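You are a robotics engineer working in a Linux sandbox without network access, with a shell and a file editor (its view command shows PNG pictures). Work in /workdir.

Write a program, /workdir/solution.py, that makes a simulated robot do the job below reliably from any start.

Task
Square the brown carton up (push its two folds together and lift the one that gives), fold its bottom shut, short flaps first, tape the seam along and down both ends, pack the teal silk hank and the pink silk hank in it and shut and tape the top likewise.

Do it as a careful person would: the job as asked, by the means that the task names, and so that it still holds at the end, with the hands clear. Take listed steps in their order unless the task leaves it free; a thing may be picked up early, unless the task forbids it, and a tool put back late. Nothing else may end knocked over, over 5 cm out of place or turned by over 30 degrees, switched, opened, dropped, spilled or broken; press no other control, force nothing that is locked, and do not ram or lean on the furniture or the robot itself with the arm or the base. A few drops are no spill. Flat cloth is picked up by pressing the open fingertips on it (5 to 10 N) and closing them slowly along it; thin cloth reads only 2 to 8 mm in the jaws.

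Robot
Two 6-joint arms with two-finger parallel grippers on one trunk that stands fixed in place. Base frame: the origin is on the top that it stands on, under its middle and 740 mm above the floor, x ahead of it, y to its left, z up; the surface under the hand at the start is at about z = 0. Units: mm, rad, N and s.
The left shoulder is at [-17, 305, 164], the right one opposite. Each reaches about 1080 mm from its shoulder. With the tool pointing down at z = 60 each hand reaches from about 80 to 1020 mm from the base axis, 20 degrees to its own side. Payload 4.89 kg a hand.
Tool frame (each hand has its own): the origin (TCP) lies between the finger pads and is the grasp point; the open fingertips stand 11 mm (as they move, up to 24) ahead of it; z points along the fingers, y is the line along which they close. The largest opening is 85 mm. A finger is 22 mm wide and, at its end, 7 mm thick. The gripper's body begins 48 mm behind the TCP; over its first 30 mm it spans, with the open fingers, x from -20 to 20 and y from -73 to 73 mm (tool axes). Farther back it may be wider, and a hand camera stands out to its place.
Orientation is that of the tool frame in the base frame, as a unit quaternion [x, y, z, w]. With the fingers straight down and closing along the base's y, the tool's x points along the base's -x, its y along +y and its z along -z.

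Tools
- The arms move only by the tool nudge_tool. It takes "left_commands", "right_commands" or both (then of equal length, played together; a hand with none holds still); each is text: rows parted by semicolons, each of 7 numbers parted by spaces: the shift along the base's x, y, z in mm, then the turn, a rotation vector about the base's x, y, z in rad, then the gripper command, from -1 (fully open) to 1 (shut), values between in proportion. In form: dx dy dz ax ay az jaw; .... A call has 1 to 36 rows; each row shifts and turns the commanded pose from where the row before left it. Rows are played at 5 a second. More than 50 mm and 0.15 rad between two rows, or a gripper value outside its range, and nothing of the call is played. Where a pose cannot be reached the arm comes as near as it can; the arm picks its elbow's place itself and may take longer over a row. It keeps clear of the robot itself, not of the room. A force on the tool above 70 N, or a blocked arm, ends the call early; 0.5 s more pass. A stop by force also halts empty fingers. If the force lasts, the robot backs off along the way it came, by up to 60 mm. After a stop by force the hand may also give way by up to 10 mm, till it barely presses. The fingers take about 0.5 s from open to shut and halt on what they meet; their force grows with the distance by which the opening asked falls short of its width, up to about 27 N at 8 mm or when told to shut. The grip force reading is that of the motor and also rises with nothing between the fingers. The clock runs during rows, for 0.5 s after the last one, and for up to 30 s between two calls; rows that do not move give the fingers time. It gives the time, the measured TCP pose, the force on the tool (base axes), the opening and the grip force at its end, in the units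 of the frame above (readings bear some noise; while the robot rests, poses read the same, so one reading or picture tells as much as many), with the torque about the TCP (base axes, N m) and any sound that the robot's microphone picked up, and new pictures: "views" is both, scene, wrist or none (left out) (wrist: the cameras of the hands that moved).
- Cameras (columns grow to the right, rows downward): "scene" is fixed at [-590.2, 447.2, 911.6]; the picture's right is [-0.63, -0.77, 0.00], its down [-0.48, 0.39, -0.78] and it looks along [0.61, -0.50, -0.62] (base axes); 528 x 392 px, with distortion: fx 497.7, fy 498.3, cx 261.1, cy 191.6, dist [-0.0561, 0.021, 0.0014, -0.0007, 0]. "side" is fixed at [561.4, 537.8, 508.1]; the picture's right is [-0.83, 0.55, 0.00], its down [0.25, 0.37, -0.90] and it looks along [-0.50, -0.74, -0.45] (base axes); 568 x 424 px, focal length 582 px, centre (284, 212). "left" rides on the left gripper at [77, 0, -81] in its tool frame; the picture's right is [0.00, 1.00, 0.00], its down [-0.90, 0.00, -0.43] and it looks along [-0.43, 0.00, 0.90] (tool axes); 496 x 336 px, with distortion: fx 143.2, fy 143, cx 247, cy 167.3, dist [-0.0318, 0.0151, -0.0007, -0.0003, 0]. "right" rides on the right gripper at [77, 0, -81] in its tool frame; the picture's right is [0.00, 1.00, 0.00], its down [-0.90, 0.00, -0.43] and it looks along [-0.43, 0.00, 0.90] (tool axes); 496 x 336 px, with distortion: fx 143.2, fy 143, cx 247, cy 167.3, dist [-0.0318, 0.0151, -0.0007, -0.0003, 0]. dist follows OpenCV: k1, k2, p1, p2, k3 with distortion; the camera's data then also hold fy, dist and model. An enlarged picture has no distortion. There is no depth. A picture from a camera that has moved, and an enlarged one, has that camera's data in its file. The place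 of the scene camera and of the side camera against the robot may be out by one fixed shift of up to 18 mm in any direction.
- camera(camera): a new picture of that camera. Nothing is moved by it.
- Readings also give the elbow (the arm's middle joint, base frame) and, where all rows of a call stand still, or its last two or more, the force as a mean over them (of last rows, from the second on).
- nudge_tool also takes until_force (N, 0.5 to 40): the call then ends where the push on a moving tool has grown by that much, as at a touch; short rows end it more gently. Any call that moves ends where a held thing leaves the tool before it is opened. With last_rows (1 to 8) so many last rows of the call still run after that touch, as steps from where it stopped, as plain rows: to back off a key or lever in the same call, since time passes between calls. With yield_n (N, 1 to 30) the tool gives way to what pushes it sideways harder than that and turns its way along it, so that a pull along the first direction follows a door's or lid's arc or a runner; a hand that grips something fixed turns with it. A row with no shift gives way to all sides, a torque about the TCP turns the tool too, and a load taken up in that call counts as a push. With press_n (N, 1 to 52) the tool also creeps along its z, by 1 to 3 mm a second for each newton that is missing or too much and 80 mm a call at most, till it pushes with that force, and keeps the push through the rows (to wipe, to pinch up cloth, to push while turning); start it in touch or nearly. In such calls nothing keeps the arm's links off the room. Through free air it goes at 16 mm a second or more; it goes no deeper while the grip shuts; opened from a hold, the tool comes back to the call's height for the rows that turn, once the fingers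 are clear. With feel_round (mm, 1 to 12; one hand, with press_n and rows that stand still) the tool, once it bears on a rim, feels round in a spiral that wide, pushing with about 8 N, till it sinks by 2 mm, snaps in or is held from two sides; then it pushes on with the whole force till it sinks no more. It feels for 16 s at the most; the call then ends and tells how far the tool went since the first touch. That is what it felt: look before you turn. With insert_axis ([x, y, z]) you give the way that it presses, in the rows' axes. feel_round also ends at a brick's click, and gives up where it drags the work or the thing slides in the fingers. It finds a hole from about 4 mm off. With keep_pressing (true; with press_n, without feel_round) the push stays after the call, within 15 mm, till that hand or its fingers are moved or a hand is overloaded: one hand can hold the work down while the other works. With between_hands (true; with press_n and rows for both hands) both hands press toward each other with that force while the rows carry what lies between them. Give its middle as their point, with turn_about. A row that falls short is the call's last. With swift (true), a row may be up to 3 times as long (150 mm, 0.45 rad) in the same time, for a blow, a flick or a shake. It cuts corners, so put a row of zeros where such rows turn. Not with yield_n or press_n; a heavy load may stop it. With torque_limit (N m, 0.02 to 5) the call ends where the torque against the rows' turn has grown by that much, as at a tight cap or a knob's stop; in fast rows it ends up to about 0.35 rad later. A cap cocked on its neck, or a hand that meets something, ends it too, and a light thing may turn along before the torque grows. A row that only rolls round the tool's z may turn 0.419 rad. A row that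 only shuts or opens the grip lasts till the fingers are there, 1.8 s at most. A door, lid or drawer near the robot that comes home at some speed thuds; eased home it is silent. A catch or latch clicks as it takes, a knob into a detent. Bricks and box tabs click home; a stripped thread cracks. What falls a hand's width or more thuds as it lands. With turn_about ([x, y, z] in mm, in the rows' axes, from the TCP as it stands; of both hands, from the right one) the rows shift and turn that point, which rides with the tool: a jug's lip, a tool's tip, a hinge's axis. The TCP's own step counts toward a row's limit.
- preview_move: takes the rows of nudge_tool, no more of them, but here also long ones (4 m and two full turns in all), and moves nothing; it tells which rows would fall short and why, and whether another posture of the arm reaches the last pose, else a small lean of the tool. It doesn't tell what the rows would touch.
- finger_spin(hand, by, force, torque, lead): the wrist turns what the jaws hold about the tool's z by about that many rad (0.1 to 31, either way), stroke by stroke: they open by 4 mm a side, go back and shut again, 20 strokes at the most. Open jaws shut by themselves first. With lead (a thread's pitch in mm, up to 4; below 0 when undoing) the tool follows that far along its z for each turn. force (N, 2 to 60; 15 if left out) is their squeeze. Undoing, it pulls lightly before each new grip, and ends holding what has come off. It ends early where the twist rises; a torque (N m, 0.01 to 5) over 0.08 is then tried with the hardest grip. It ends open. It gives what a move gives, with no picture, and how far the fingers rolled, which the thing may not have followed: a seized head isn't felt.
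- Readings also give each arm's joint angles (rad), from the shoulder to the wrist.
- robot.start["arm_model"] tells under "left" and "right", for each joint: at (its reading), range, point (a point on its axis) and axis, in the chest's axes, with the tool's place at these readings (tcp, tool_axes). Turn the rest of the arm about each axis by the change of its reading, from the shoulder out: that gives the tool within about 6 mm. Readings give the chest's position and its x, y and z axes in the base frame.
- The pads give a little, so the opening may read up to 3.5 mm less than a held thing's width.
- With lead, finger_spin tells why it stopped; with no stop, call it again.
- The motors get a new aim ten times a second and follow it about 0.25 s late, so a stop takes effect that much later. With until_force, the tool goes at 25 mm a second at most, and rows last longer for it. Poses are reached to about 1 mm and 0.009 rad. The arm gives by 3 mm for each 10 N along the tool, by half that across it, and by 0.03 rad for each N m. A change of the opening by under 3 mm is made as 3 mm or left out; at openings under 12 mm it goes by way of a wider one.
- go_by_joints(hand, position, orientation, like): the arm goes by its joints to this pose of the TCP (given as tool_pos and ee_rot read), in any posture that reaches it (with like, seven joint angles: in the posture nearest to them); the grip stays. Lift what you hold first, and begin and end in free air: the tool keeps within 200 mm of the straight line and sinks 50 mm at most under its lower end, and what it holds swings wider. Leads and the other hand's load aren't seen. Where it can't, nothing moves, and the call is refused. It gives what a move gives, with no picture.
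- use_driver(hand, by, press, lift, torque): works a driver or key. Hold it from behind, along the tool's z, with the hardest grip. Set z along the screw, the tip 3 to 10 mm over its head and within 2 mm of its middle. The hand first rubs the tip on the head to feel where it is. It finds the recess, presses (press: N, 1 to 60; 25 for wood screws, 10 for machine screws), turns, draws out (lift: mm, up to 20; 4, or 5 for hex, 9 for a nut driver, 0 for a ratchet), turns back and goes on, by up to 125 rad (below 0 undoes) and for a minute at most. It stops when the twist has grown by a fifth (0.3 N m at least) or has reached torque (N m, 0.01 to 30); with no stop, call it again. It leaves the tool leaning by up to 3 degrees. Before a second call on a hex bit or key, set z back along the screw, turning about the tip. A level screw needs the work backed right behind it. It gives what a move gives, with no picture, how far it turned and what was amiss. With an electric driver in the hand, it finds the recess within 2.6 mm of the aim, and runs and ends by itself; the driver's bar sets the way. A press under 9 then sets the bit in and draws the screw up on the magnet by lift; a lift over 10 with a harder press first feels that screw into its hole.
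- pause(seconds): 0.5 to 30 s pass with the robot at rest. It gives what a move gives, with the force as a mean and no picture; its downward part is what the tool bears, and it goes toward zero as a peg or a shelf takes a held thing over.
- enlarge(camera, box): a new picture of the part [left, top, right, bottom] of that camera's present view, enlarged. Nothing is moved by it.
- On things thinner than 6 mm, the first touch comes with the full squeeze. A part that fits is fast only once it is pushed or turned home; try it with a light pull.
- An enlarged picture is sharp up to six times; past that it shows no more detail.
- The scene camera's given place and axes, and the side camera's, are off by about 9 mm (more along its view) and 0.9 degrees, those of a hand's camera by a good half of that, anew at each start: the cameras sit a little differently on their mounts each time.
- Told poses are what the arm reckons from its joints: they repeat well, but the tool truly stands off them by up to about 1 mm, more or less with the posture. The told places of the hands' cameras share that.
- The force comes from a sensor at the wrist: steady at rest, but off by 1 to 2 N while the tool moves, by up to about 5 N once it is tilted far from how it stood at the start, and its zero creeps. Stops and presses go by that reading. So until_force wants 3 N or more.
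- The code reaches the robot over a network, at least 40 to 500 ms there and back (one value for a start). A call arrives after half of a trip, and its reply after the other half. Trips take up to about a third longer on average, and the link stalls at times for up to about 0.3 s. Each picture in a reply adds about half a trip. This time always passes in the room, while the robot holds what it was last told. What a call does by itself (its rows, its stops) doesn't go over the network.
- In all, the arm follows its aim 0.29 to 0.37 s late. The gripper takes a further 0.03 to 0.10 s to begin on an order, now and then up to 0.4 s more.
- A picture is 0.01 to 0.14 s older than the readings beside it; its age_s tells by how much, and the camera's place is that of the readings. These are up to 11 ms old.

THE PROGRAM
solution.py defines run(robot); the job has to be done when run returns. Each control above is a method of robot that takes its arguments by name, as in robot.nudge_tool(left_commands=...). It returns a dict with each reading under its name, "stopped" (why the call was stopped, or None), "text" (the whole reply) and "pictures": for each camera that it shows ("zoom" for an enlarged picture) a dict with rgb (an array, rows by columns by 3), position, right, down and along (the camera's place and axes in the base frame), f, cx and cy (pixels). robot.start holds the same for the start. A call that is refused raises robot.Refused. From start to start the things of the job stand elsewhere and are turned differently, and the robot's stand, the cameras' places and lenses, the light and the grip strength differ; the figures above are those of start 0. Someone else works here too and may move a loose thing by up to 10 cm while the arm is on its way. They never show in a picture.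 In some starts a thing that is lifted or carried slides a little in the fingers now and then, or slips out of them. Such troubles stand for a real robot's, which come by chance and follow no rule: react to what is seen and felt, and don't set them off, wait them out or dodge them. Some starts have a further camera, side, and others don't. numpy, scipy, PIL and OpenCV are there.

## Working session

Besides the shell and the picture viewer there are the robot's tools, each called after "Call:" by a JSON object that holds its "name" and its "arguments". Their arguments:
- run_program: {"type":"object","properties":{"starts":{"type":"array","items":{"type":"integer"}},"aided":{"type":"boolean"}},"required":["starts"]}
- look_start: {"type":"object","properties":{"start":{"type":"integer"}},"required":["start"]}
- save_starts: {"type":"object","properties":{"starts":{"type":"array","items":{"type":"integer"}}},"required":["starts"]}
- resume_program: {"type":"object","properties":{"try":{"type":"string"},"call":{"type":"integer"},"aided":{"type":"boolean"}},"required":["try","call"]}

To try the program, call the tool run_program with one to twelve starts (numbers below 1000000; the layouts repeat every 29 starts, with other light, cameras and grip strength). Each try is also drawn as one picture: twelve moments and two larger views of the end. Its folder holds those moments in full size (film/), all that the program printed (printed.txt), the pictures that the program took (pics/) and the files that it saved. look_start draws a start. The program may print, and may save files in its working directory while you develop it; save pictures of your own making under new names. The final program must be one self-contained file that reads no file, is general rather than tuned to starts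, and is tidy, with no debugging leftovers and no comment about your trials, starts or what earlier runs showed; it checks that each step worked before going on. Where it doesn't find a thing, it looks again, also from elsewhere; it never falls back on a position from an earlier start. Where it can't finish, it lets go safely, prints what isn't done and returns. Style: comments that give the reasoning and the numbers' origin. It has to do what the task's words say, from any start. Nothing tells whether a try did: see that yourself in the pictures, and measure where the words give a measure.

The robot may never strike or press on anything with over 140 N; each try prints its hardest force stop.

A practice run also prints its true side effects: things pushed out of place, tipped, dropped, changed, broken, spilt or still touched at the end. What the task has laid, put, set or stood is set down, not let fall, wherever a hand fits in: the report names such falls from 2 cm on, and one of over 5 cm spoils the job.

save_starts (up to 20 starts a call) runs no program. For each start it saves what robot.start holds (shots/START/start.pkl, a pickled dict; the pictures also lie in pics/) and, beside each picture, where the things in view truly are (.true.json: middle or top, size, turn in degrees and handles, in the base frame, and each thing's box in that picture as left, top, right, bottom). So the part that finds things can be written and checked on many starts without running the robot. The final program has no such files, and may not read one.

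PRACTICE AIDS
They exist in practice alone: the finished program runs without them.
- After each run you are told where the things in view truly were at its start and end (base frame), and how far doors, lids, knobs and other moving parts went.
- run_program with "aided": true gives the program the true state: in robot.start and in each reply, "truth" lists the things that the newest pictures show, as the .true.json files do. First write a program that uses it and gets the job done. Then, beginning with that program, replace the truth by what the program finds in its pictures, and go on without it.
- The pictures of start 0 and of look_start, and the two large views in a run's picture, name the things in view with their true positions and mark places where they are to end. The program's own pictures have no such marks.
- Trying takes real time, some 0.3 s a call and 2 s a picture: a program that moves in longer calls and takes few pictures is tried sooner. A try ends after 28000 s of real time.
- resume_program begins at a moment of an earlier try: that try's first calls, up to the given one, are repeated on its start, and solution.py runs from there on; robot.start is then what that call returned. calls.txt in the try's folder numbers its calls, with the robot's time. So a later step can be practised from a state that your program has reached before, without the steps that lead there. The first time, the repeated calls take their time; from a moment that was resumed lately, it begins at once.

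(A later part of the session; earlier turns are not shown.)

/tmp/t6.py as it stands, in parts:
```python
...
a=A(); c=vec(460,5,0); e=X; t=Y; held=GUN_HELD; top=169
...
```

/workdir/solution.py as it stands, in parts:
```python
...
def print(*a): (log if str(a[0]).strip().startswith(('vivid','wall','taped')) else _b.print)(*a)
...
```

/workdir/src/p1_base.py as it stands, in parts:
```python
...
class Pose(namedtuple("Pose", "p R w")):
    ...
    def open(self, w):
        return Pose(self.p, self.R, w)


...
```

```bash
cd /workdir/src && cp -r /workdir/src /workdir/bak/src_095 && ./fin && awk 'length>120{print FILENAME": "FNR": "length}' ../solution.py; grep -n 'print(' ../solution.py; python3 - <<'E'
import ast,re
src=open('/workdir/solution.py').read(); t=ast.parse(src)
names=[]
for n in ast.walk(t):
    if isinstance(n,(ast.FunctionDef,ast.ClassDef)): names.append(n.name)
for n in t.body:
    if isinstance(n,ast.Assign):
        for x in ast.walk(n.targets[0]):
            if isinstance(x,ast.Name): names.append(x.id)
    if isinstance(n,(ast.Import,ast.ImportFrom)): names+= [a.asname or a.name for a in n.names]
print('unused:',[n for n in set(names) if len(re.findall(r'\b'+re.escape(n)+r'\b',src))<2])
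for f in ast.walk(t):
    if isinstance(f,ast.FunctionDef):
        st={x.id for x in ast.walk(f) if isinstance(x,ast.Name) and isinstance(x.ctx,ast.Store)}|{a.arg for a in f.args.args}
        ld={x.id for x in ast.walk(f) if isinstance(x,ast.Name) and isinstance(x.ctx,ast.Load)}
        u=st-ld-{'_','self'}
        if u: print(f.name,u)
E
sed -n 1,381p p1_base.py
```

```text
1943 ../solution.py
1644:                print("Not confirmed: three strips were laid on one seam, but none is seen whole.")
1917:                print(f"Could not {what}: {trouble}. Not done:", ", ".join(entry[0] for entry in steps[number:]))
1934:        print("Not done: put the gun back.")
1941:        print("Not done: put the leaflet back, as the unfinished carton is in its way.")
unused: ['run']
straight {'hand'}
"""Makes up a flat carton, tapes its bottom, packs two silk hanks and tapes the top.

Units are mm, N and degrees, in the robot's base frame. Sizes of things were measured on the
things themselves; where they lie is always taken from the hand cameras.
"""
import re
from collections import namedtuple
from contextlib import contextmanager, suppress
from itertools import product

import cv2
import numpy as np
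from scipy.ndimage import map_coordinates
from scipy.optimize import least_squares, minimize
from scipy.spatial import ConvexHull
from scipy.spatial.transform import Rotation

# ----------------------------------------------------------------------------------------------
# Geometry
# ----------------------------------------------------------------------------------------------

X, Y, Z = np.eye(3)
HANDS = ("left", "right")


class Trouble(Exception):
    """A step did not work."""


class Dropped(Trouble):
    """What a hand carried has slipped out of it."""


class Pose(namedtuple("Pose", "p R w")):
    """A hand's TCP, its axes (as columns) and its opening."""

    def by(self, shift):
        return Pose(self.p + shift, self.R, self.w)

    def at_height(self, z):
        return Pose(level(self.p) + z * Z, self.R, self.w)

    def open(self, w):
        return Pose(self.p, self.R, w)


class Place(namedtuple("Place", "c yaw")):
    """A spot on the table and a heading."""

    @property
    def axes(self):
        return heading(self.yaw)

    def toward(self, other, k):
        return Place(self.c + k * (other.c - self.c), self.yaw + k * wrap(other.yaw - self.yaw))

    def near(self, other, distance, degrees):
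        return norm(self.c - other.c) < distance and abs(wrap(self.yaw - other.yaw)) < degrees


def vec(*values):
    return np.array(values, float)


def norm(v):
    return float(np.linalg.norm(v))


def unit(v):
    return np.asarray(v, float) / norm(v)


def level(p):
    """The point of the table under p."""
    return vec(p[0], p[1], 0)


def sin(degrees):
    return np.sin(np.radians(degrees))


def cos(degrees):
    return np.cos(np.radians(degrees))


def wrap(degrees, period=360):
    return (degrees + period / 2) % period - period / 2


def turn(axis, degrees):
    return Rotation.from_rotvec(unit(axis) * np.radians(degrees)).as_matrix()


def turn_between(before, after):
    """The rotation vector (rad) that takes one set of axes to the other."""
    return Rotation.from_matrix(after @ before.T).as_rotvec()


def heading(yaw):
    """The level direction at this yaw, and the one to its left."""
    return vec(cos(yaw), sin(yaw), 0), vec(-sin(yaw), cos(yaw), 0)


def frame(z, x):
    """Tool axes with the fingers along z and the camera's side as near to x as can be."""
    z = unit(z)
    x = unit(x - (x @ z) * z)
    return np.column_stack([x, np.cross(z, x), z])


def leaning(toward, degrees, camera_side):
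    """Tool axes with the fingers pointing down and by so many degrees toward a level direction."""
    return frame(-Z * cos(degrees) + toward * sin(degrees), camera_side)


def tip_length(w):
    """How far the fingertips stand ahead of the TCP: 23 shut, 10 open, on a circle's arc between."""
    return 10 + 13 * np.sqrt(max(0.0, 1 - (w / 88) ** 2))


def tip_drop(R, w):
    """How far the lowest corner of the fingertips (22 x 7 each) lies under the TCP."""
    return max(-(R @ vec(x, y, tip_length(w) + 1))[2] for x in (-11, 11) for y in (-w / 2 - 7, w / 2 + 7))


# ----------------------------------------------------------------------------------------------
# The arms
# ----------------------------------------------------------------------------------------------

# Link lengths, joint ranges and the right arm's foot are those of robot.start["arm_model"];
# the left arm is its mirror image.
FOOT = vec(60, -420, 164)
MIRROR = np.diag([1.0, -1.0, 1.0])
JOINT_MIN = vec(-2.967, -1.658, 0.035, -1.152, -2.967, -3.054)
JOINT_MAX = vec(2.967, 1.955, 2.862, 4.765, 2.967, 3.054)
FLANGE = np.array([[-1.0, 0, 0], [0, 0, 1], [0, 1, 0]])


def about(axis, angle):
    """A turn by angle (rad) about the x, y or z axis (0, 1, 2)."""
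    i, j = (axis + 1) % 3, (axis + 2) % 3
    R = np.eye(3)
    R[i, i] = R[j, j] = np.cos(angle)
    R[j, i], R[i, j] = np.sin(angle), -np.sin(angle)
    return R


def forward(hand, q):
    """The corners of an arm's skeleton from its foot to the TCP, and the tool's axes."""
    swing = about(2, q[0])
    upper = swing @ about(1, q[1])
    fore = upper @ about(1, q[2])
    wrist = fore @ about(1, -q[3])
    R = wrist @ about(0, -q[4]) @ about(1, q[5]) @ FLANGE
    side = swing[:, 1]
    points = np.cumsum([FOOT, 138 * side, 425 * upper[:, 2], -131 * side, 392 * fore[:, 2], 127 * side,
                        100 * wrist[:, 0], 242 * R[:, 2]], axis=0)
    return (points @ MIRROR, MIRROR @ R @ MIRROR) if hand == "left" else (points, R)


def inverse(hand, pose):
    """The joint angles for a pose in the posture that the arms start in, or None if there are none."""
    p, R = (MIRROR @ pose.p, MIRROR @ pose.R @ MIRROR) if hand == "left" else pose[:2]
    wrist = p - 242 * R[:, 2] - FOOT
    out = np.hypot(wrist[0], wrist[1])
    if out < 135:
        return None
    q1 = wrap(np.arctan2(wrist[1], wrist[0]) - np.arcsin(134 / out), 2 * np.pi)
    rest = about(2, -q1) @ R @ FLANGE.T
    pitch = np.arctan2(-rest[0, 1], -rest[2, 1])
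    reach = about(2, -q1) @ wrist - 100 * about(1, pitch)[:, 0]
    bend = (reach[0] ** 2 + reach[2] ** 2 - 425 ** 2 - 392 ** 2) / (2 * 425 * 392)
    if abs(bend) > 1:
        return None
    q3 = np.arccos(bend)
    q2 = np.arctan2(reach[0], reach[2]) - np.arctan2(392 * np.sin(q3), 425 + 392 * bend)
    q = vec(q1, q2, q3, (q2 + q3 - pitch + 1.33) % (2 * np.pi) - 1.33,
            np.arccos(np.clip(rest[1, 1], -1, 1)), np.arctan2(-rest[1, 0], rest[1, 2]))
    return q if joint_room(q) > 0.02 else None


def joint_room(q):
    return min((q - JOINT_MIN).min(), (JOINT_MAX - q).min())


def arm_rods(hand, q, w):
    """The arm as rods with round ends, rows of (end, end, radius): foot, shoulder, upper arm,
    elbow, forearm, three for the wrist and gripper, the camera, and two for each finger."""
    (foot, shoulder, elbow, fore, w0, w1, w2, tcp), R = forward(hand, q)
    side, x, y, z = unit(shoulder - foot), *R.T
    rods = [(foot - 130 * Z, foot + 30 * Z, 66), (foot, shoulder + 20 * side, 62), (shoulder, elbow, 50),
            (elbow + 20 * side, fore, 60), (fore, w0, 42), (w0 - 15 * side, w1, 42),
            (w1 - 20 * unit(w2 - w1), w2, 42), (w2 - 20 * z, tcp - 105 * z, 40),
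            (tcp + 40 * x - 105 * z, tcp + 85 * x - 97 * z, 22)]
    for s in (-y, y):
        rods += [(tcp + s * (w / 2 + 12) - 32 * z, tcp + 45 * s - 70 * z, 19),
                 (tcp + s * (w / 2 + 4) + (tip_length(w) - 8) * z, tcp + s * (w / 2 + 6) - 20 * z, 9)]
    return np.array([np.r_[a, b, r] for a, b, r in rods])


def rod_points(rods, count=21):
    along = np.linspace(0, 1, count)[None, :, None]
    points = rods[:, None, :3] * (1 - along) + rods[:, None, 3:6] * along
    return points.reshape(-1, 3), np.repeat(rods[:, 6], count)


def rod_gap(rods, others):
    """The least distance between two sets of rods."""
    points, radii = rod_points(rods)
    span = others[:, 3:6] - others[:, :3]
    offset = points[:, None] - others[:, :3]
    along = np.clip((offset * span).sum(2) / ((span * span).sum(1) + 1e-9), 0, 1)
    return (np.linalg.norm(offset - along[..., None] * span, axis=2) - others[:, 6] - radii[:, None]).min()


def faces_of(parts):
    return [ConvexHull(part).equations for part in parts]


def solid_gap(rods, solids):
    """The least distance between rods and convex solids, given by their faces; near an edge it reads too small."""
    points, radii = rod_points(rods)
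    return min((((points @ faces[:, :3].T + faces[:, 3]).max(1) - radii).min() for faces in solids), default=np.inf)


# The fixed surroundings: the table's edges, the wall behind it, the post between the arms and the window sill.
TABLE_MIN, TABLE_MAX = vec(-60, -900), vec(740, 510)
FIXTURES = np.array([[0, 0, 0, 0, 0, 1200, 35.0], [715, -520, 25, 715, -900, 25, 32]])


def wall_gap(rods):
    return (TABLE_MAX[0] + 2 - rods[:, [0, 3]].max(1) - rods[:, 6]).min()


def room(hand, pose, obstacles=FIXTURES):
    """How much room (mm) an arm has in this pose: to the wall, the table, itself and the given
    rods. Nearness to a joint's end or to the stretched wrist counts as lack of room too."""
    q = inverse(hand, pose)
    if q is None:
        return -1000.0
    rods = arm_rods(hand, q, pose.w)
    return min(230 * joint_room(q), 170 * (q[4] - 0.26),
               wall_gap(rods), (rods[1:9][:, [2, 5]].min(1) - rods[1:9, 6]).min(),
               rod_gap(rods[5:], rods[:3]), rod_gap(rods[7:], rods[4:5]), rod_gap(rods[2:], obstacles))


FAST = {"step": 48, "swing": 0.145}  # just under what nudge_tool allows in a row


class Arms:
    """Turns waypoints into rows for nudge_tool and keeps track of what the hands were told."""

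    def __init__(self, robot):
        self.robot = robot
        self.reading = robot.pause(seconds=0.5)
        self.told = {hand: self.pose(hand) for hand in HANDS}
        self.rows = []
        self.least_opening = {}  # for a hand that carries something: below this, it is gone

    def pose(self, hand):
        return Pose(np.array(self.reading[hand + "_tool_pos"], float),
                    Rotation.from_quat(self.reading[hand + "_ee_rot"]).as_matrix(),
                    min(85.0, self.reading[hand + "_gripper_width"]))

    def force(self, hand):
        return np.array(self.reading[hand + "_wrist_force"], float)

    def rods(self, hand):
        q = np.delete(self.reading[hand + "_joint angles"], 2)  # the third reading is a dummy
        return arm_rods(hand, q, self.pose(hand).w)

    def queue(self, left=None, right=None, step=30.0, swing=0.12, rest=0, between=None):
        """Plans a way through the waypoints, both hands in step, by at most step (mm) and swing (rad)
        a row, and a rest of so many rows. It is played with the next move, since every call costs time."""
        between = between or self.straight
        ways = {hand: [way] if isinstance(way, Pose) else list(way)
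                for hand, way in zip(HANDS, (left, right)) if way is not None}
        last = dict(self.told)
        for row in self.rows:
            last.update(row)
        for k in range(max(map(len, ways.values()))):
            goal = {hand: way[min(k, len(way) - 1)] for hand, way in ways.items()}
            count = 1
            while True:
                part = [{hand: between(hand, last[hand], goal[hand], i / count) for hand in ways}
                        for i in range(count + 1)]
                excess = max(max(norm(b[hand].p - a[hand].p) / step, norm(turn_between(a[hand].R, b[hand].R)) / swing)
                             for a, b in zip(part, part[1:]) for hand in ways)
                if excess < 1.001:
                    break
                count = max(count + 1, int(count * excess))
            self.rows, last = self.rows + part[1:], goal
        self.rows += [last] * rest

    def move(self, left=None, right=None, step=30.0, swing=0.12, rest=0, **options):
        """Goes straight through the waypoints. Returns False where until_force ended it."""
        self.queue(left, right, step, swing, rest)
        return self.play(**options)

    def travel(self, left=None, right=None):
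        """Goes through free air by the joints, which never winds the wrist up to its stop."""
        self.queue(left, right, rest=2, between=self.by_joints, **FAST)
        moved = list(self.rows[-1])
        self.play()
        # A stop leaves the robot's aim about 1.5 mm off what it reads; at rest in the air they agree.
        self.adopt(moved)

    @staticmethod
    def straight(hand, a, b, k):
        R = Rotation.from_rotvec(k * turn_between(a.R, b.R)).as_matrix() @ a.R
        return Pose(a.p + k * (b.p - a.p), R, a.w + k * (b.w - a.w))

    @staticmethod
    def by_joints(hand, a, b, k):
        qa, qb = inverse(hand, a), inverse(hand, b)
        if qa is None or qb is None:
            raise Trouble(f"the {hand} hand cannot reach {np.round(b.p)}")
        points, R = forward(hand, qa + k * (qb - qa))
        return Pose(points[-1], R, a.w + k * (b.w - a.w))

    def adopt(self, hands):
        """Takes the measured pose as the one from which the next rows count."""
        for hand in hands:
            self.told[hand] = self.pose(hand).open(self.told[hand].w)

    def play(self, **options):
        rows, self.rows = self.rows, []
        self.check_way(rows)
        while rows:
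            part, rows, wanted = rows[:36], rows[36:], dict(self.told)
            commands = {hand + "_commands": "; ".join(self.row_text(hand, row) for row in part)
                        for hand in HANDS if any(hand in row for row in part)}
            try:
                self.reading = self.robot.nudge_tool(**commands, **options)
            except self.robot.Refused as refusal:
                raise Trouble(refusal) from None
            stop = self.reading["stopped"]
            short = {hand: norm(self.pose(hand).p - self.told[hand].p)
                     for hand in HANDS if f"{hand} hand out of reach" in self.reading["text"]}
            self.adopt(short)
            touched = bool(stop) and "as was asked" in stop
            if stop:
                self.adopt(part[0] if touched else HANDS)
            self.check_loads()
            if touched:
                return False
            if not stop and max(short.values(), default=0) > 15:
                raise Trouble("an arm fell short of its aim")
            if stop and "held thing left" not in stop:
                raise Trouble(f"the robot stopped: {stop}")
            if stop:
                # Fingers that only pressed on something give this stop as they lift off. It
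                # slackens both hands, so both are sent on to where they were meant to be.
                number = re.search(r"row (\d+)", stop)
                played = min(max(int(number.group(1)) - 1, 1), len(part)) if number else len(part)
                for row in part[:played]:
                    wanted.update(row)
                self.queue(**wanted)
                rows, self.rows = self.rows + part[played:] + rows, []
        return True

    def check_way(self, rows):
        """Refuses rows that are out of reach or lead into the wall; the robot only keeps clear of itself."""
        for hand in HANDS:
            limit = min(0, wall_gap(self.rods(hand)) - 3)
            for pose in (row[hand] for row in rows if hand in row):
                q = inverse(hand, pose)
                if q is None or wall_gap(arm_rods(hand, q, pose.w)) < limit:
                    raise Trouble(f"the {hand} hand cannot reach {np.round(pose.p)}")

    def row_text(self, hand, row):
        last = self.told[hand]
        pose = self.told[hand] = row.get(hand, last)
        numbers = (*(pose.p - last.p), *turn_between(last.R, pose.R), np.clip(1 - pose.w / 42.5, -1, 1))
        return "%.3f %.3f %.3f %.5f %.5f %.5f %.4f" % numbers

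    def check_loads(self):
        for hand, least in list(self.least_opening.items()):
            if self.pose(hand).w < least:
                del self.least_opening[hand]
                raise Dropped(f"the {hand} hand lost what it held")
```

```bash
cd /workdir/src && cat p2_cam.py p3_see.py
```

```text
# ----------------------------------------------------------------------------------------------
# The hand cameras
# ----------------------------------------------------------------------------------------------

# Where a camera is meant to sit in its tool's frame, and its right, down and viewing axes.
CAMERA_AT = vec(77, 0, -81)
CAMERA_AXES = np.column_stack([Y, unit(vec(-0.9, 0, -0.43)), unit(vec(-0.43, 0, 0.9))])


class View:
    """A picture without lens distortion, and the place of the camera that took it."""

    def __init__(self, picture, hand, pose):
        self.hand, self.pose = hand, pose
        self.focal = vec(picture["f"], picture.get("fy", picture["f"]))
        self.centre = vec(picture["cx"], picture["cy"]) - 0.5  # OpenCV counts from a pixel's middle
        self.rgb = np.ascontiguousarray(picture["rgb"])
        self.size = self.rgb.shape[1::-1]
        if picture.get("dist") is not None:
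            K = np.array([[self.focal[0], 0, self.centre[0]], [0, self.focal[1], self.centre[1]], [0, 0, 1]])
            maps = cv2.initUndistortRectifyMap(K, np.array(picture["dist"], float), None, K, self.size, cv2.CV_32F)
            self.rgb = cv2.remap(self.rgb, *maps, cv2.INTER_CUBIC, borderMode=cv2.BORDER_REPLICATE)
        self.told_eye = np.array(picture["position"], float)
        self.told_axes = np.column_stack([picture[name] for name in ("right", "down", "along")])
        self.gains = np.ones(3)  # for red, green and blue, to take the colour cast out
        self.correct(np.zeros(6))

    def correct(self, mount):
        """Allows for a camera that is shifted (mm) and turned (degrees) on its mount."""
        self.eye = self.told_eye + self.told_axes @ mount[:3]
        self.axes = self.told_axes @ Rotation.from_rotvec(np.radians(mount[3:])).as_matrix()

    @property
    def pixels(self):
        return np.dstack(np.meshgrid(*map(range, self.size)))

    def project(self, points):
        local = (np.asarray(points) - self.eye) @ self.axes
        return self.centre + self.focal * local[..., :2] / np.maximum(local[..., 2:], 5.0)

    def rays(self, pixels):
        flat = (np.asarray(pixels, float) - self.centre) / self.focal
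        rays = flat @ self.axes[:, :2].T + self.axes[:, 2]
        return rays / np.linalg.norm(rays, axis=-1, keepdims=True)

    def at_height(self, pixels, z):
        rays = self.rays(pixels)
        return self.eye + rays * (z - self.eye[2]) / np.minimum(rays[..., 2:], -1e-3)


def matched_corners(views):
    """Pairs of views, with the pixels at which both show the same details."""
    sift = cv2.SIFT_create(contrastThreshold=0.015)
    found = []
    for view in views:
        grey = cv2.createCLAHE(2.0, (4, 4)).apply(cv2.cvtColor(view.rgb, cv2.COLOR_RGB2GRAY))
        keys, marks = sift.detectAndCompute(grey, None)
        found.append((view, np.array([key.pt for key in keys]) - 0.25, marks))
    pairs = []
    for i, (a, pixels_a, marks_a) in enumerate(found):
        for b, pixels_b, marks_b in found[:i]:
            good = [(best.queryIdx, best.trainIdx) for best, second in cv2.BFMatcher().knnMatch(marks_a, marks_b, k=2)
                    if best.distance < 0.8 * second.distance]
            if good:
                in_a, in_b = np.transpose(good)
                pairs.append((a, pixels_a[in_a], b, pixels_b[in_b]))
    return pairs


def ray_misses(a, pixels_a, b, pixels_b):
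    """By how many pixels two views' rays to the same details miss each other, and how far off they meet."""
    rays_a, rays_b, base = a.rays(pixels_a), b.rays(pixels_b), b.eye - a.eye
    plane_a, plane_b, cross = np.cross(base, rays_a), np.cross(base, rays_b), np.cross(rays_a, rays_b)
    miss = cross @ base / np.sqrt((plane_a ** 2).sum(1) + (plane_b ** 2).sum(1))
    depth = np.minimum((plane_a * cross).sum(1), (plane_b * cross).sum(1)) / ((cross ** 2).sum(1) + 1e-12)
    return miss * a.focal[0], depth


def camera_mounts(views):
    """How each hand camera really sits on its mount (stated: about 5 mm and 0.5 degrees off, more
    along its view). Only with the right mounts do all views' rays to one detail meet."""
    pairs = matched_corners(views)
    spread, mounts = np.tile([4, 4, 8, 0.5, 0.5, 0.5], 2), np.zeros(12)

    def misses(mounts, pairs):
        for view in views:
            view.correct(mounts.reshape(2, 6)[HANDS.index(view.hand)])
        return [ray_misses(*pair) for pair in pairs]

    for gate, noise in ((8, 1.0), (2, 0.4), (1, 0.2)):  # pixels; wrong matches are weeded out by stages
        kept = []
        for (a, in_a, b, in_b), (miss, depth) in zip(pairs, misses(mounts, pairs)):
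            good = (abs(miss) < gate) & (depth > 170)  # anything nearer is the hand itself
            if good.sum() >= 4:
                kept.append((a, in_a[good], b, in_b[good]))
        if len(kept) < len(views):
            raise Trouble("the hand cameras show too little to be measured in")
        mounts = least_squares(lambda m: np.concatenate([miss for miss, _ in misses(m, kept)] + [0.1 * m / spread]),
                               mounts, loss="cauchy", f_scale=noise, x_scale=spread).x
    misses(mounts, [])
    return dict(zip(HANDS, mounts.reshape(2, 6)))


# ----------------------------------------------------------------------------------------------
# Finding things: a model of convex parts is moved until its outline lies on the thing's outline
# ----------------------------------------------------------------------------------------------

def ramp(value, low, high):
    return np.clip((value - low) / (high - low), 0, 1)


Hues = namedtuple("Hues", "red yellow glare")


def colour_gains(views):
    """The gains that take one camera's colour cast out. The bare table makes up over half of what
    lies within its edges, is greener than the rest, and has 0.82 as much red and blue as green."""
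    rgb = np.vstack([view.rgb[on_table(view.at_height(view.pixels, 0)) & ~view.hidden & (view.rgb.max(2) < 220)]
                     for view in views]) + 1.0
    shares = rgb / rgb[:, 1:2]
    return vec(0.82, 1, 0.82) / np.median(shares[shares[:, 0] <= np.median(shares[:, 0])], axis=0)


def hues(view):
    """Red over green and green over blue, as shares, so that shade does not change them; and where
    red is clipped, which happens between 225 and 255, as the exposure has it."""
    rgb = cv2.GaussianBlur(view.rgb.astype(np.float32), (0, 0), 0.7)
    white = max(np.percentile(rgb[..., :2].max(2), 97), 225)
    r, g, b = np.moveaxis(rgb * np.float32(view.gains), 2, 0)
    return Hues((r - g) / (r + g + 10), (g - b) / (g + b + 10), ramp(rgb[..., 0] / white, 0.88, 0.95))


# Each of these gives 1 for a thing's colour and 0 for others. Red over green is about -0.09 for
# the table, 0.03 for paper, 0.11 for card, 0.4 for the gun's red and the pink hank and -0.6 for
# the teal one; green over blue is 0.09 for the table, 0.2 for card and 0.4 for the tape.
# What is clipped has no hue, but the table is too dark for that unless the sun shines on it.
def card_colour(hue):
    return np.maximum(ramp(hue.red, -0.04, 0.06), 0.75 * hue.glare)


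def paper_colour(hue):
    return np.maximum(ramp(hue.red, -0.06, 0.01), 0.75 * hue.glare)


def gun_colour(hue):
    vivid = np.maximum(ramp(hue.red, 0.2, 0.3), ramp(hue.yellow, 0.3, 0.4))
    lit = ramp(hue.red, -0.02, 0.1) * (0.45 + 0.55 * vivid)  # with a sheen on it, tape is as pale as card
    dazzled = hue.glare * ramp(hue.red + hue.yellow, 0.05, 0.12) * (0.8 + 0.2 * ramp(hue.red, 0.15, 0.2))
    return np.maximum(lit, dazzled) * ramp(hue.yellow, -0.15, -0.05)


def handle_colour(hue):
    return ramp(hue.red - hue.yellow, 0.05, 0.18) * ramp(hue.yellow, -0.06, 0)


# A quarter of a hank is its white band, so other colours count less against it.
def teal_colour(hue):
    return 0.25 + 0.75 * ramp(-hue.red, 0.2, 0.4) * ramp(-hue.yellow, -0.15, -0.08)


def pink_colour(hue):
    return 0.25 + 0.75 * ramp(hue.red + 0.15 * hue.glare, 0.1, 0.3) * ramp(-hue.yellow, -0.04, 0.1)


def outlines(view, parts):
    """For each convex part, its corners in the picture and the order of those on its outline."""
    corners = [view.project(part) for part in parts]
    return [(c, cv2.convexHull(c.astype(np.float32), returnPoints=False)[:, 0]) for c in corners]


def silhouette(view, parts, shrink=1):
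    mask = np.zeros((view.size[1] // shrink, view.size[0] // shrink), np.uint8)
    for corners, order in outlines(view, parts):
        points = np.clip((corners[order] + 0.5) / shrink - 0.5, -1e4, 1e4)
        cv2.fillConvexPoly(mask, np.round(points * 8).astype(np.int32), 1, shift=3)
    return mask


def hidden_by(view, rods):
    """The pixels that the arms cover."""
    mask = np.zeros(view.size[::-1], np.uint8)
    ring = np.array([heading(yaw)[0] for yaw in range(0, 360, 30)])
    for point, radius in zip(*rod_points(rods, 9)):
        offset = point - view.eye
        if offset @ view.axes[:, 2] > 0 and norm(offset) > 1.3 * radius + 5:
            radius = (radius + 3) / np.sqrt(1 - ((radius + 3) / norm(offset)) ** 2)
            disc = view.project(point + radius * ring @ frame(offset, view.axes[:, 0] + 0.01).T)
            cv2.fillConvexPoly(mask, cv2.convexHull(np.clip(disc, -1e4, 1e4).astype(np.int32)), 1)
    # The camera's own gripper is too near for that. Its links and palm lie within 78 of the
    # tool's axis and over 24 behind the TCP, in a plane 20 toward the camera.
    eye, rays = (view.eye - view.pose.p) @ view.pose.R, view.rays(view.pixels) @ view.pose.R
    crossing = eye + rays * (20 - eye[0]) / np.minimum(rays[..., :1], -1e-3)
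    return (mask > 0) | (crossing[..., 2] < -24) & (abs(crossing[..., 1]) < 78)


def behind(carton, points, eye):
    """Which points the standing carton's walls hide from the eye."""
    rise = np.maximum(top_of(carton) - points[:, 2:], 0) / (eye[2] - points[:, 2:])
    rays = points + np.linspace(0, 1, 20)[:, None, None] * np.minimum(rise, 1) * (eye - points)
    inside = (abs((rays - carton.place.c) @ np.transpose(carton.place.axes)) < (HALF_LENGTH, HALF_WIDTH)).all(2)
    return inside.any(0) & ~inside.all(0)


def on_table(points):
    return ((points[..., :2] > TABLE_MIN + 8) & (points[..., :2] < TABLE_MAX - 8)).all(-1)


class Sight:
    """What one view says about one thing: 1 where it shows the thing's colour, -1 where it shows
    another, and 0 where it cannot tell because an arm is in the way or the background looks alike."""

    def __init__(self, view, colour, lookalikes=(), carton=None):
        self.view, self.carton = view, carton
        ground = view.at_height(view.pixels, 0)
        backed = on_table(ground)
        if colour not in (card_colour, paper_colour):  # vivid things stand out from the wall, too
            backed |= ground[..., 0] > TABLE_MAX[0] - 9
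        self.known = backed & ~view.hidden & (silhouette(view, lookalikes) == 0)
        self.score = ((2 * colour(hues(view)) - 1) * self.known).astype(np.float32)
        width, height = view.size[0] // 2, view.size[1] // 2
        self.coarse = cv2.resize(self.score[:2 * height, :2 * width], (width, height), interpolation=cv2.INTER_AREA)

    def edges(self, parts, reach):
        """Points on the model's outline, as (corner, next corner, share between them), their outward
        normals, and how many pixels out the thing's edge lies (nan if there is none in reach)."""
        spots, normals, first, everything = [], [], 0, []
        for corners, order in outlines(self.view, parts):
            for i, j in zip(order, np.roll(order, -1)):
                span = corners[j] - corners[i]
                count = min(int(norm(span) / 5 + 0.7), 150)
                spots += [(first + i, first + j, (k + 0.5) / count) for k in range(count)]
                normals += [vec(span[1], -span[0]) / (norm(span) + 1e-9)] * count
            first += len(corners)
            everything.append(corners)
        spots, normals = np.reshape(spots, (-1, 3)), np.reshape(normals, (-1, 2))
        points = on_outline(np.vstack(everything), spots)
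        keep = ((sample(silhouette(self.view, parts), points + 2.5 * normals) < 0.3)
                & (sample(self.known, points + 3 * normals) > 0.9) & (sample(self.known, points - 3 * normals) > 0.9))
        if self.carton:
            keep &= ~behind(self.carton, on_outline(np.vstack(parts), spots), self.view.eye)
        spots, normals, points = spots[keep], normals[keep], points[keep]
        steps = np.arange(-reach, reach + 0.1, 0.25)
        rise = 0
        for gap in (0.7, 2.0):
            inner, outer = (sample(self.score, points[:, None] + (steps + side)[:, None] * normals[:, None])
                            for side in (-gap, gap))
            rise = rise + (inner - outer) * (outer != 0) * (inner != 0)
        best = np.argmax(rise - 0.5 * abs(steps) / reach, axis=1)
        return spots, normals, np.where(rise[np.arange(len(best)), best] > 1.0, steps[best], np.nan)

    def vote(self, points):
        return sample(self.score, self.view.project(points))


def on_outline(corners, spots):
    i, j, share = spots[:, 0].astype(int), spots[:, 1].astype(int), spots[:, 2:]
    return corners[i] * (1 - share) + corners[j] * share


def sample(image, pixels):
    return map_coordinates(image, [pixels[..., 1], pixels[..., 0]], float, order=1)


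def coverage(sights, parts):
    return sum(float((silhouette(sight.view, parts, 2) * sight.coarse).sum()) for sight in sights)


def settle(sights, model, numbers, steps, yaws):
    """Shifts the model, and turns it within yaws, by ever smaller steps while it covers more of the colour."""
    best = coverage(sights, model(numbers))
    for step in steps:
        moved = True
        while moved:
            moved = False
            for change in np.vstack([np.eye(3), -np.eye(3)]) * step * vec(1, 1, 0.5):
                trial = np.r_[numbers[:3] + change, numbers[3:]]
                score = coverage(sights, model(trial))
                if score > best and on_table(trial) and yaws[0] < trial[2] < yaws[1]:
                    best, numbers, moved = score, trial, True
    return best, numbers


Fit = namedtuple("Fit", "numbers share snug doubt merit")


def fit_outline(sights, model, numbers, spread):
    """Gauss-Newton on the outline. numbers are x, y, yaw and then the model's own, which are known
    beforehand within spread. Tells what share of the outline lies within 6 mm of an edge and what
    share snugly on one, the doubt left in the place (mm, a degree counting as two), and a merit by
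    which rival fits are compared: first whether it is believable at all, and then what it covers."""
    before, trust = numbers, np.r_[1e-5, 1e-5, 1e-5, 4 / np.square(spread)]
    for reach in (16, 10, 7, 5, 4, 3, 3):
        parts = model(numbers)
        shapes = [np.vstack(parts)] + [np.vstack(model(numbers + 0.1 * change)) for change in np.eye(len(numbers))]
        normal, pull = np.diag(trust), trust * (before - numbers)
        for sight in sights:
            spots, normals, offset = sight.edges(parts, reach)
            seen = np.isfinite(offset)
            out = np.array([(on_outline(sight.view.project(shape), spots) * normals).sum(1) for shape in shapes])
            slope = (out[1:] - out[0])[:, seen] / 0.1
            weighted = slope / (1 + (offset[seen] * 4 / reach) ** 2)
            normal, pull = normal + weighted @ slope.T, pull + weighted @ offset[seen]
        numbers = numbers + np.linalg.solve(normal, pull)
    parts = model(numbers)
    scales = [sight.view.focal[0] / norm(parts[0].mean(0) - sight.view.eye) for sight in sights]  # pixels a mm
    offsets = np.concatenate([sight.edges(parts, max(3, 6 * scale))[2] for sight, scale in zip(sights, scales)])
    share, snug = (count.sum() / max(len(offsets), 12) for count in (np.isfinite(offsets), abs(offsets) < 2))
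    doubt = norm(np.sqrt(np.diag(np.linalg.inv(normal))[:3]) * vec(1, 1, 2))
    believable = share > 0.55 and doubt < 5 and on_table(numbers)
    return Fit(numbers, share, snug, doubt, (believable, coverage(sights, parts) * (1 + snug)))


def over_table(heights):
    """A grid of points over the whole table."""
    xs, ys = (np.arange(low, high, 8.0) for low, high in zip(TABLE_MIN, TABLE_MAX))
    return np.stack(np.meshgrid(xs, ys, heights), axis=-1)


def likely_spots(sights, height, size):
    """The three spots of the table over which the views agree best on seeing the colour."""
    points = over_table([height])[:, :, 0]
    votes = np.array([sight.vote(points) for sight in sights])
    votes = cv2.GaussianBlur(np.maximum(votes.sum(0), 0) / np.maximum((votes != 0).sum(0), 1), (0, 0), size / 24)
    spots = []
    for _ in range(3):
        spots.append(points.reshape(-1, 3)[votes.argmax()])
        votes[np.linalg.norm(points - spots[-1], axis=2) < size] = -1
    return spots


# ---- The things' models, about their own middle on the table

HALF_LENGTH, HALF_WIDTH, BOARD, FLAP = 114, 79, 4, 76  # the carton, from outside
BALANCE = 60  # how far its centre of mass lies from its shut bottom, by the areas of walls and flaps


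def block(x, y, z):
    return np.array([(a, b, c) for a in x for b in y for c in z], float)


def prism(corners, low, high):
    return np.array([(x, y, z) for x, y in corners for z in (low, high)], float)


def drum(radius, low, high):
    return prism([radius * heading(yaw)[0][:2] for yaw in range(0, 360, 15)], low, high)


def leaflet_parts():
    """A sheet on a card of 428 x 306 that leans back by 30 degrees."""
    return [block((-214, 214), (0, 3), (0, 306)) @ turn(X, -30.3).T + vec(0, -98.5, 1)]


def hank_parts(height, pitch, flatness):
    """130 long and oval: 54 by 42 where it lies flat, and the other way round on its edge."""
    corners = np.array([(s * x, (24 + flatness) * k * cos(a), (24 - flatness) * k * sin(a))
                        for s in (-1, 1) for x, k in ((42, 1), (56, 0.8), (65, 0.4)) for a in range(0, 360, 30)])
    return [corners @ about(1, np.radians(pitch)).T + height * Z]


def gun_axes(yaw, pitch=0, roll=0):
    """x points toward the nose, and z out of the roll's hub."""
    return about(2, np.radians(yaw)) @ about(1, np.radians(pitch)) @ about(0, np.radians(roll))


# From the roll's middle. The steel plate mirrors whatever is round it, so it is no part of the outline.
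HANDLE = vec(-123.5, -26, 0)
GUN_PARTS = [drum(53.8, -23, 25),
             HANDLE + np.vstack([block((-65.5, 65.5), (-y, y), (-z, z)) for y, z in ((11, 11), (5, 17))])]
HUBS = [drum(36, 25, 25), drum(36, -23, -23)]
PLATE = prism(((-75, 16), (32, 16), (110, -55), (103, -66), (-75, -42)), -29, -27)
NOSE = prism(((48, 25), (93, -66), (104, -72), (116, -59)), -23, 25)  # the tape on its way to the roller


def gun_parts(height=29, pitch=0, roll=0):
    """The roll of tape and the handle, about the roll's middle."""
    return [part @ gun_axes(0, pitch, roll).T + height * Z for part in GUN_PARTS]


def flat_parts():
    """The flat carton, about the middle of the wall that lies underneath."""
    return [np.vstack([block((-108, 261), (-121, 121), (1, 9)), block((40,), (-121, 121), (12,))])]


def tube_parts(angle):
    """The opened carton on its side, with the end walls at this angle."""
    corners = block((-HALF_LENGTH, HALF_LENGTH), (-121.5, 121.5), (-HALF_WIDTH, HALF_WIDTH))
    return [corners @ np.array([X, Y, (cos(angle), 0, sin(angle))]) + HALF_WIDTH * sin(angle) * Z]


def box_parts(top, angle=90, long_left=90, long_right=90, short_near=90, short_far=90):
    """The standing carton with the flaps at its upper end folded in by these angles."""
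    parts = [block((-HALF_LENGTH, HALF_LENGTH), (-HALF_WIDTH, HALF_WIDTH), (0, top - 3))]
    for inward, hinge, half, fold in ((-Y, vec(0, 77, top - 2), 108, long_left),
                                      (Y, vec(0, -77, top - 2), 108, long_right),
                                      (X, vec(-112, 0, top - 6), 73, short_near),
                                      (-X, vec(112, 0, top - 6), 73, short_far)):
        axes = np.array([sin(fold) * inward + cos(fold) * Z, inward[[1, 0, 2]], sin(fold) * Z - cos(fold) * inward])
        parts.append(hinge + block((0, FLAP), (-half, half), (-2, 2)) @ axes)
    return [part @ np.array([X, (cos(angle), sin(angle), 0), Z]) for part in parts]


def on_end_parts():
    """The carton standing on an end wall, about its centre of mass, with its open flaps toward +x."""
    return [block((-BALANCE, 169 - BALANCE), (-HALF_WIDTH, HALF_WIDTH), (0, 2 * HALF_LENGTH))]


# own: the model's own numbers and spread: how well they are known; period: the turn that leaves its outline the same.
Model = namedtuple("Model", "parts colour own spread period", defaults=((), (), 180))
Thing = namedtuple("Thing", "place model own")


def placed(model):
    """The model's parts as a function of x, y, yaw and its own numbers."""
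    return lambda numbers: [part @ about(2, np.radians(numbers[2])).T + level(numbers)
                            for part in model.parts(*numbers[3:])]


def parts_of(thing):
    return placed(thing.model)(np.r_[thing.place.c[:2], thing.place.yaw, thing.own])


def hollow(carton):
    """The open carton's flaps and four walls as convex parts."""
    box, *flaps = parts_of(carton)
    ends = box.reshape(2, 2, 2, 3)
    return flaps + [np.vstack([*wall, *(wall + 0.02 * (opposite - wall))])
                    for pair in (ends, ends.swapaxes(0, 1)) for wall, opposite in (pair, pair[::-1])]


def top_of(thing):
    return np.vstack(parts_of(thing))[:, 2].max()


def locate(sights, model, guess, anywhere=True):
    """The best fit of the model: at the guess if it fits there, else near it, else anywhere."""
    shape, numbers = placed(model), np.r_[guess.c[:2], guess.yaw, model.own]
    if model is FALLEN_GUN:
        return fit_outline(sights, shape, fallen_gun(sights), model.spread)
    # Turned end for end, the flat carton has the same outline but its folds elsewhere.
    fits, yaws = [], guess.yaw + vec(-0.5, 0.5) * model.period
    for steps in ((), (40, 20, 10, 5)):
        fits.append(fit_outline(sights, shape, settle(sights, shape, numbers, steps, yaws)[1], model.spread))
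        if not anywhere or fits[-1].snug > 0.85 and fits[-1].doubt < 3:
            return fits[-1]
    corners = np.vstack(model.parts(*model.own))
    spots = likely_spots(sights, corners[:, 2].mean(), np.ptp(corners[:, 1]))
    starts = [np.r_[spot[:2], yaw, model.own] for spot in spots for yaw in np.arange(yaws[0] + 10, yaws[1], 20)]
    for steps, kept in (((32,), 5), ((16, 8, 4), 2)):
        settled = sorted((settle(sights, shape, start, steps, yaws) for start in starts), key=lambda entry: -entry[0])
        starts = [numbers for _, numbers in settled[:kept]]
    fits += [fit_outline(sights, shape, numbers, model.spread) for numbers in starts]
    return max(fits, key=lambda fit: fit.merit)


def fallen_gun(sights):
    """A fallen gun may lie any way up, and its outline alone does not tell its two sides apart.
    So lines that are red in most views are tried as its handle, with the roll all round either
    end, and the gun is painted into the views and moved until the colours agree best."""
    reds = [Sight(sight.view, handle_colour) for sight in sights]
    layers = [(sight.view, red.coarse, np.minimum(sight.coarse, -red.coarse), np.minimum(-sight.coarse, 0))
              for sight, red in zip(sights, reds)]
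    walls = faces_of(parts_of(sights[0].carton))[0]

    def likeness(middle, axes):
        parts = roll, handle, hub, back_hub, plate, nose = [middle + (part - HANDLE) @ axes.T
                                                            for part in (*GUN_PARTS, *HUBS, PLATE, NOSE)]
        corners = np.vstack(parts)  # none of them can lie under the table, behind the wall or in the carton
        total = 100 * min(0, 6 + min(corners[:, 2].min(), TABLE_MAX[0] - corners[:, 0].max(),
                                     (corners @ walls[:, :3].T + walls[:, 3]).max(1).min()))
        for view, red, orange, steel in layers:
            coats = [(handle, red), (nose, np.maximum(orange, -0.3)), (roll, orange)]
            if (view.eye - middle) @ axes[:, 2] > 0:
                coats = [(plate, steel), *coats, (hub, red)]
            else:
                coats += [(back_hub, red), (plate, steel)]
            painted = np.zeros_like(red)
            for part, colour in coats:
                cv2.copyTo(colour, silhouette(view, [part], 2), painted)
            total += painted.sum() * (900 / view.focal[0]) ** 2 / len(layers)  # about mm^2
        return total

    def refined(pose):
        best = likeness(*pose)
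        for step in (20, 10, 5, 2.5):
            moved = True
            while moved:
                moved = False
                for axis, pivot in product((X, Y, Z, -X, -Y, -Z), (None, 0 * X, -HANDLE)):
                    middle, axes = pose
                    turned = axes if pivot is None else axes @ turn(axis, step if axis[0] else step / 2)
                    trial = middle + (step * axis if pivot is None else (axes - turned) @ pivot), turned
                    score = likeness(*trial)
                    if score > best:
                        best, pose, moved = score, trial, True
        return best, pose

    def votes(points):
        return sum(np.maximum(red.vote(points), 0) for red in reds)

    points = over_table(np.arange(12, 300, 12.0)).reshape(-1, 3)
    points = points[np.argsort(-votes(points))[:500]]
    poses, yaws = [], range(0, 360, 8)
    for pitch in range(0, 81, 10):
        lines = np.array([np.outer(range(-48, 49, 12), gun_axes(yaw, pitch)[:, 0]) for yaw in yaws])
        spot, way = divmod(votes(points[:, None, None] + lines).sum(2).argmax(), len(yaws))
        poses += [(points[spot], gun_axes(yaws[way], pitch + end, roll))
                  for end in (0, 180) for roll in range(0, 360, 30)]
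    poses.sort(key=lambda pose: -likeness(*pose))
    middle, axes = max(map(refined, poses[:8]), key=lambda entry: entry[0])[1]
    x, y, height = middle - axes @ HANDLE
    yaw, pitch, roll = Rotation.from_matrix(axes).as_euler("ZYX", degrees=True)
    return vec(x, y, yaw, height, pitch, roll)


def standing(top, long, short):
    return Model(lambda *own: box_parts(top, *own), card_colour, (90, long, long, short, short), (3, 8, 8, 8, 8))


LEAFLET = Model(leaflet_parts, paper_colour)
GUN = Model(gun_parts, gun_colour, period=360)
FALLEN_GUN = GUN._replace(own=(29, 0, 0), spread=(5, 3, 5))
# A hank lies flat; once it has fallen it may also lie on the other one, lean on a wall or hang in the flaps.
HANKS = {name: [Model(hank_parts, colour, (height, pitch, 1), (10, 5, 2))
                for height, pitch in ((27, 0), (70, 0), (55, 35), (55, -35), (150, 0))]
         for name, colour in (("teal hank", teal_colour), ("pink hank", pink_colour))}
FLAT = Model(flat_parts, card_colour)
TUBE = Model(tube_parts, card_colour, (81,), (6,))
ON_END = Model(on_end_parts, card_colour)

# One end of the standing carton: its height once shut, and its shapes on the way there. A crease
# keeps about 0.6 of what it was bent beyond 13 degrees, which gives the angles that flaps rest at.
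End = namedtuple("End", "top open short_in long_upright long_in shut")
BOTTOM, TOP = [End(top, *(standing(top, *folds) for folds in ((splay, 0), (splay, 88), (0, 88), (46, 88), (90, 90))))
               for top, splay in ((169, 0), (95, -33))]
UPRIGHT = standing(TOP.top, 0, 0)


# ---- The gun in the hand

# The gun's own axes: x toward the nose, z along the roller (up, as it lies), from the roller's middle.
ROLL = vec(-104.2, 59.2, 0)
RING = ROLL + 26 * Z + 36.5 * np.array([heading(yaw)[0] for yaw in range(0, 360, 4)])  # the roll's black core
GUN_GRIP = vec(-200, 33.3, 2, 38)  # the TCP on the handle, and the fingers' lean toward the nose


def dark_lines(view):
    red = cv2.GaussianBlur(np.log(view.rgb[..., 0] + np.float32(8)), (0, 0), 0.6)
    return np.minimum(cv2.morphologyEx(red, cv2.MORPH_BLACKHAT, np.ones((7, 7), np.uint8)), 0.8)


def grip_on_gun(view):
    """Where the fingers hold the gun now, as in GUN_GRIP. Between the flat pads it can slide two
    ways and pivot; all three show in the ellipse that the roll's black core makes in the picture."""
    lines = dark_lines(view)

    def lightness(grip, image):
        ring = view.pose.p + (RING - grip[:3]) @ leaning(X, grip[3], X) @ view.pose.R.T
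        return -sample(image, view.project(ring)).mean()

    blurred = [cv2.GaussianBlur(lines, (0, 0), size) for size in (3, 1.5, 0.7)]
    starts = [GUN_GRIP + (along, 0, up, pivot) for along in range(-24, 25, 8) for up in range(-16, 17, 8)
              for pivot in range(-24, 25, 4)]
    fits, bounds = [], GUN_GRIP[:, None] + np.outer((35, 8, 25, 30), (-1, 1))
    for grip in sorted(starts, key=lambda grip: lightness(grip, blurred[0]))[:3]:
        for image in blurred:
            fit = minimize(lightness, grip, image, "Nelder-Mead", tol=0.02, bounds=bounds,
                           options={"initial_simplex": grip + np.vstack([np.zeros(4), 2 * np.eye(4)])})
            grip = fit.x
        fits.append(fit)
    best = min(fits, key=lambda fit: fit.fun)
    if best.fun > -0.15:
        raise Trouble("the gun sits badly in the fingers")
    return best.x


# ---- Laid tape

def taped_share(view, start, stop, across):
    """What share of a line on the carton has tape on it and 10 mm to either side. Tape is more
    vivid than the card beside it, in the light as in the shade."""
    line = np.linspace(start, stop, 16)[:, None]
    vivid = cv2.GaussianBlur(sum(hues(view)[:2]), (0, 0), 1.5)
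    left, right, beside = (np.median(sample(vivid, view.project(line + np.outer(offsets, across))), axis=1)
                           for offsets in (range(4, 15), range(-14, -3), (*range(-60, -44), *range(45, 61))))
    print('     vivid', (np.minimum(left, right) - beside).round(2).tolist()[::3])
    return np.mean(np.minimum(left, right) - beside > 0.05)
```

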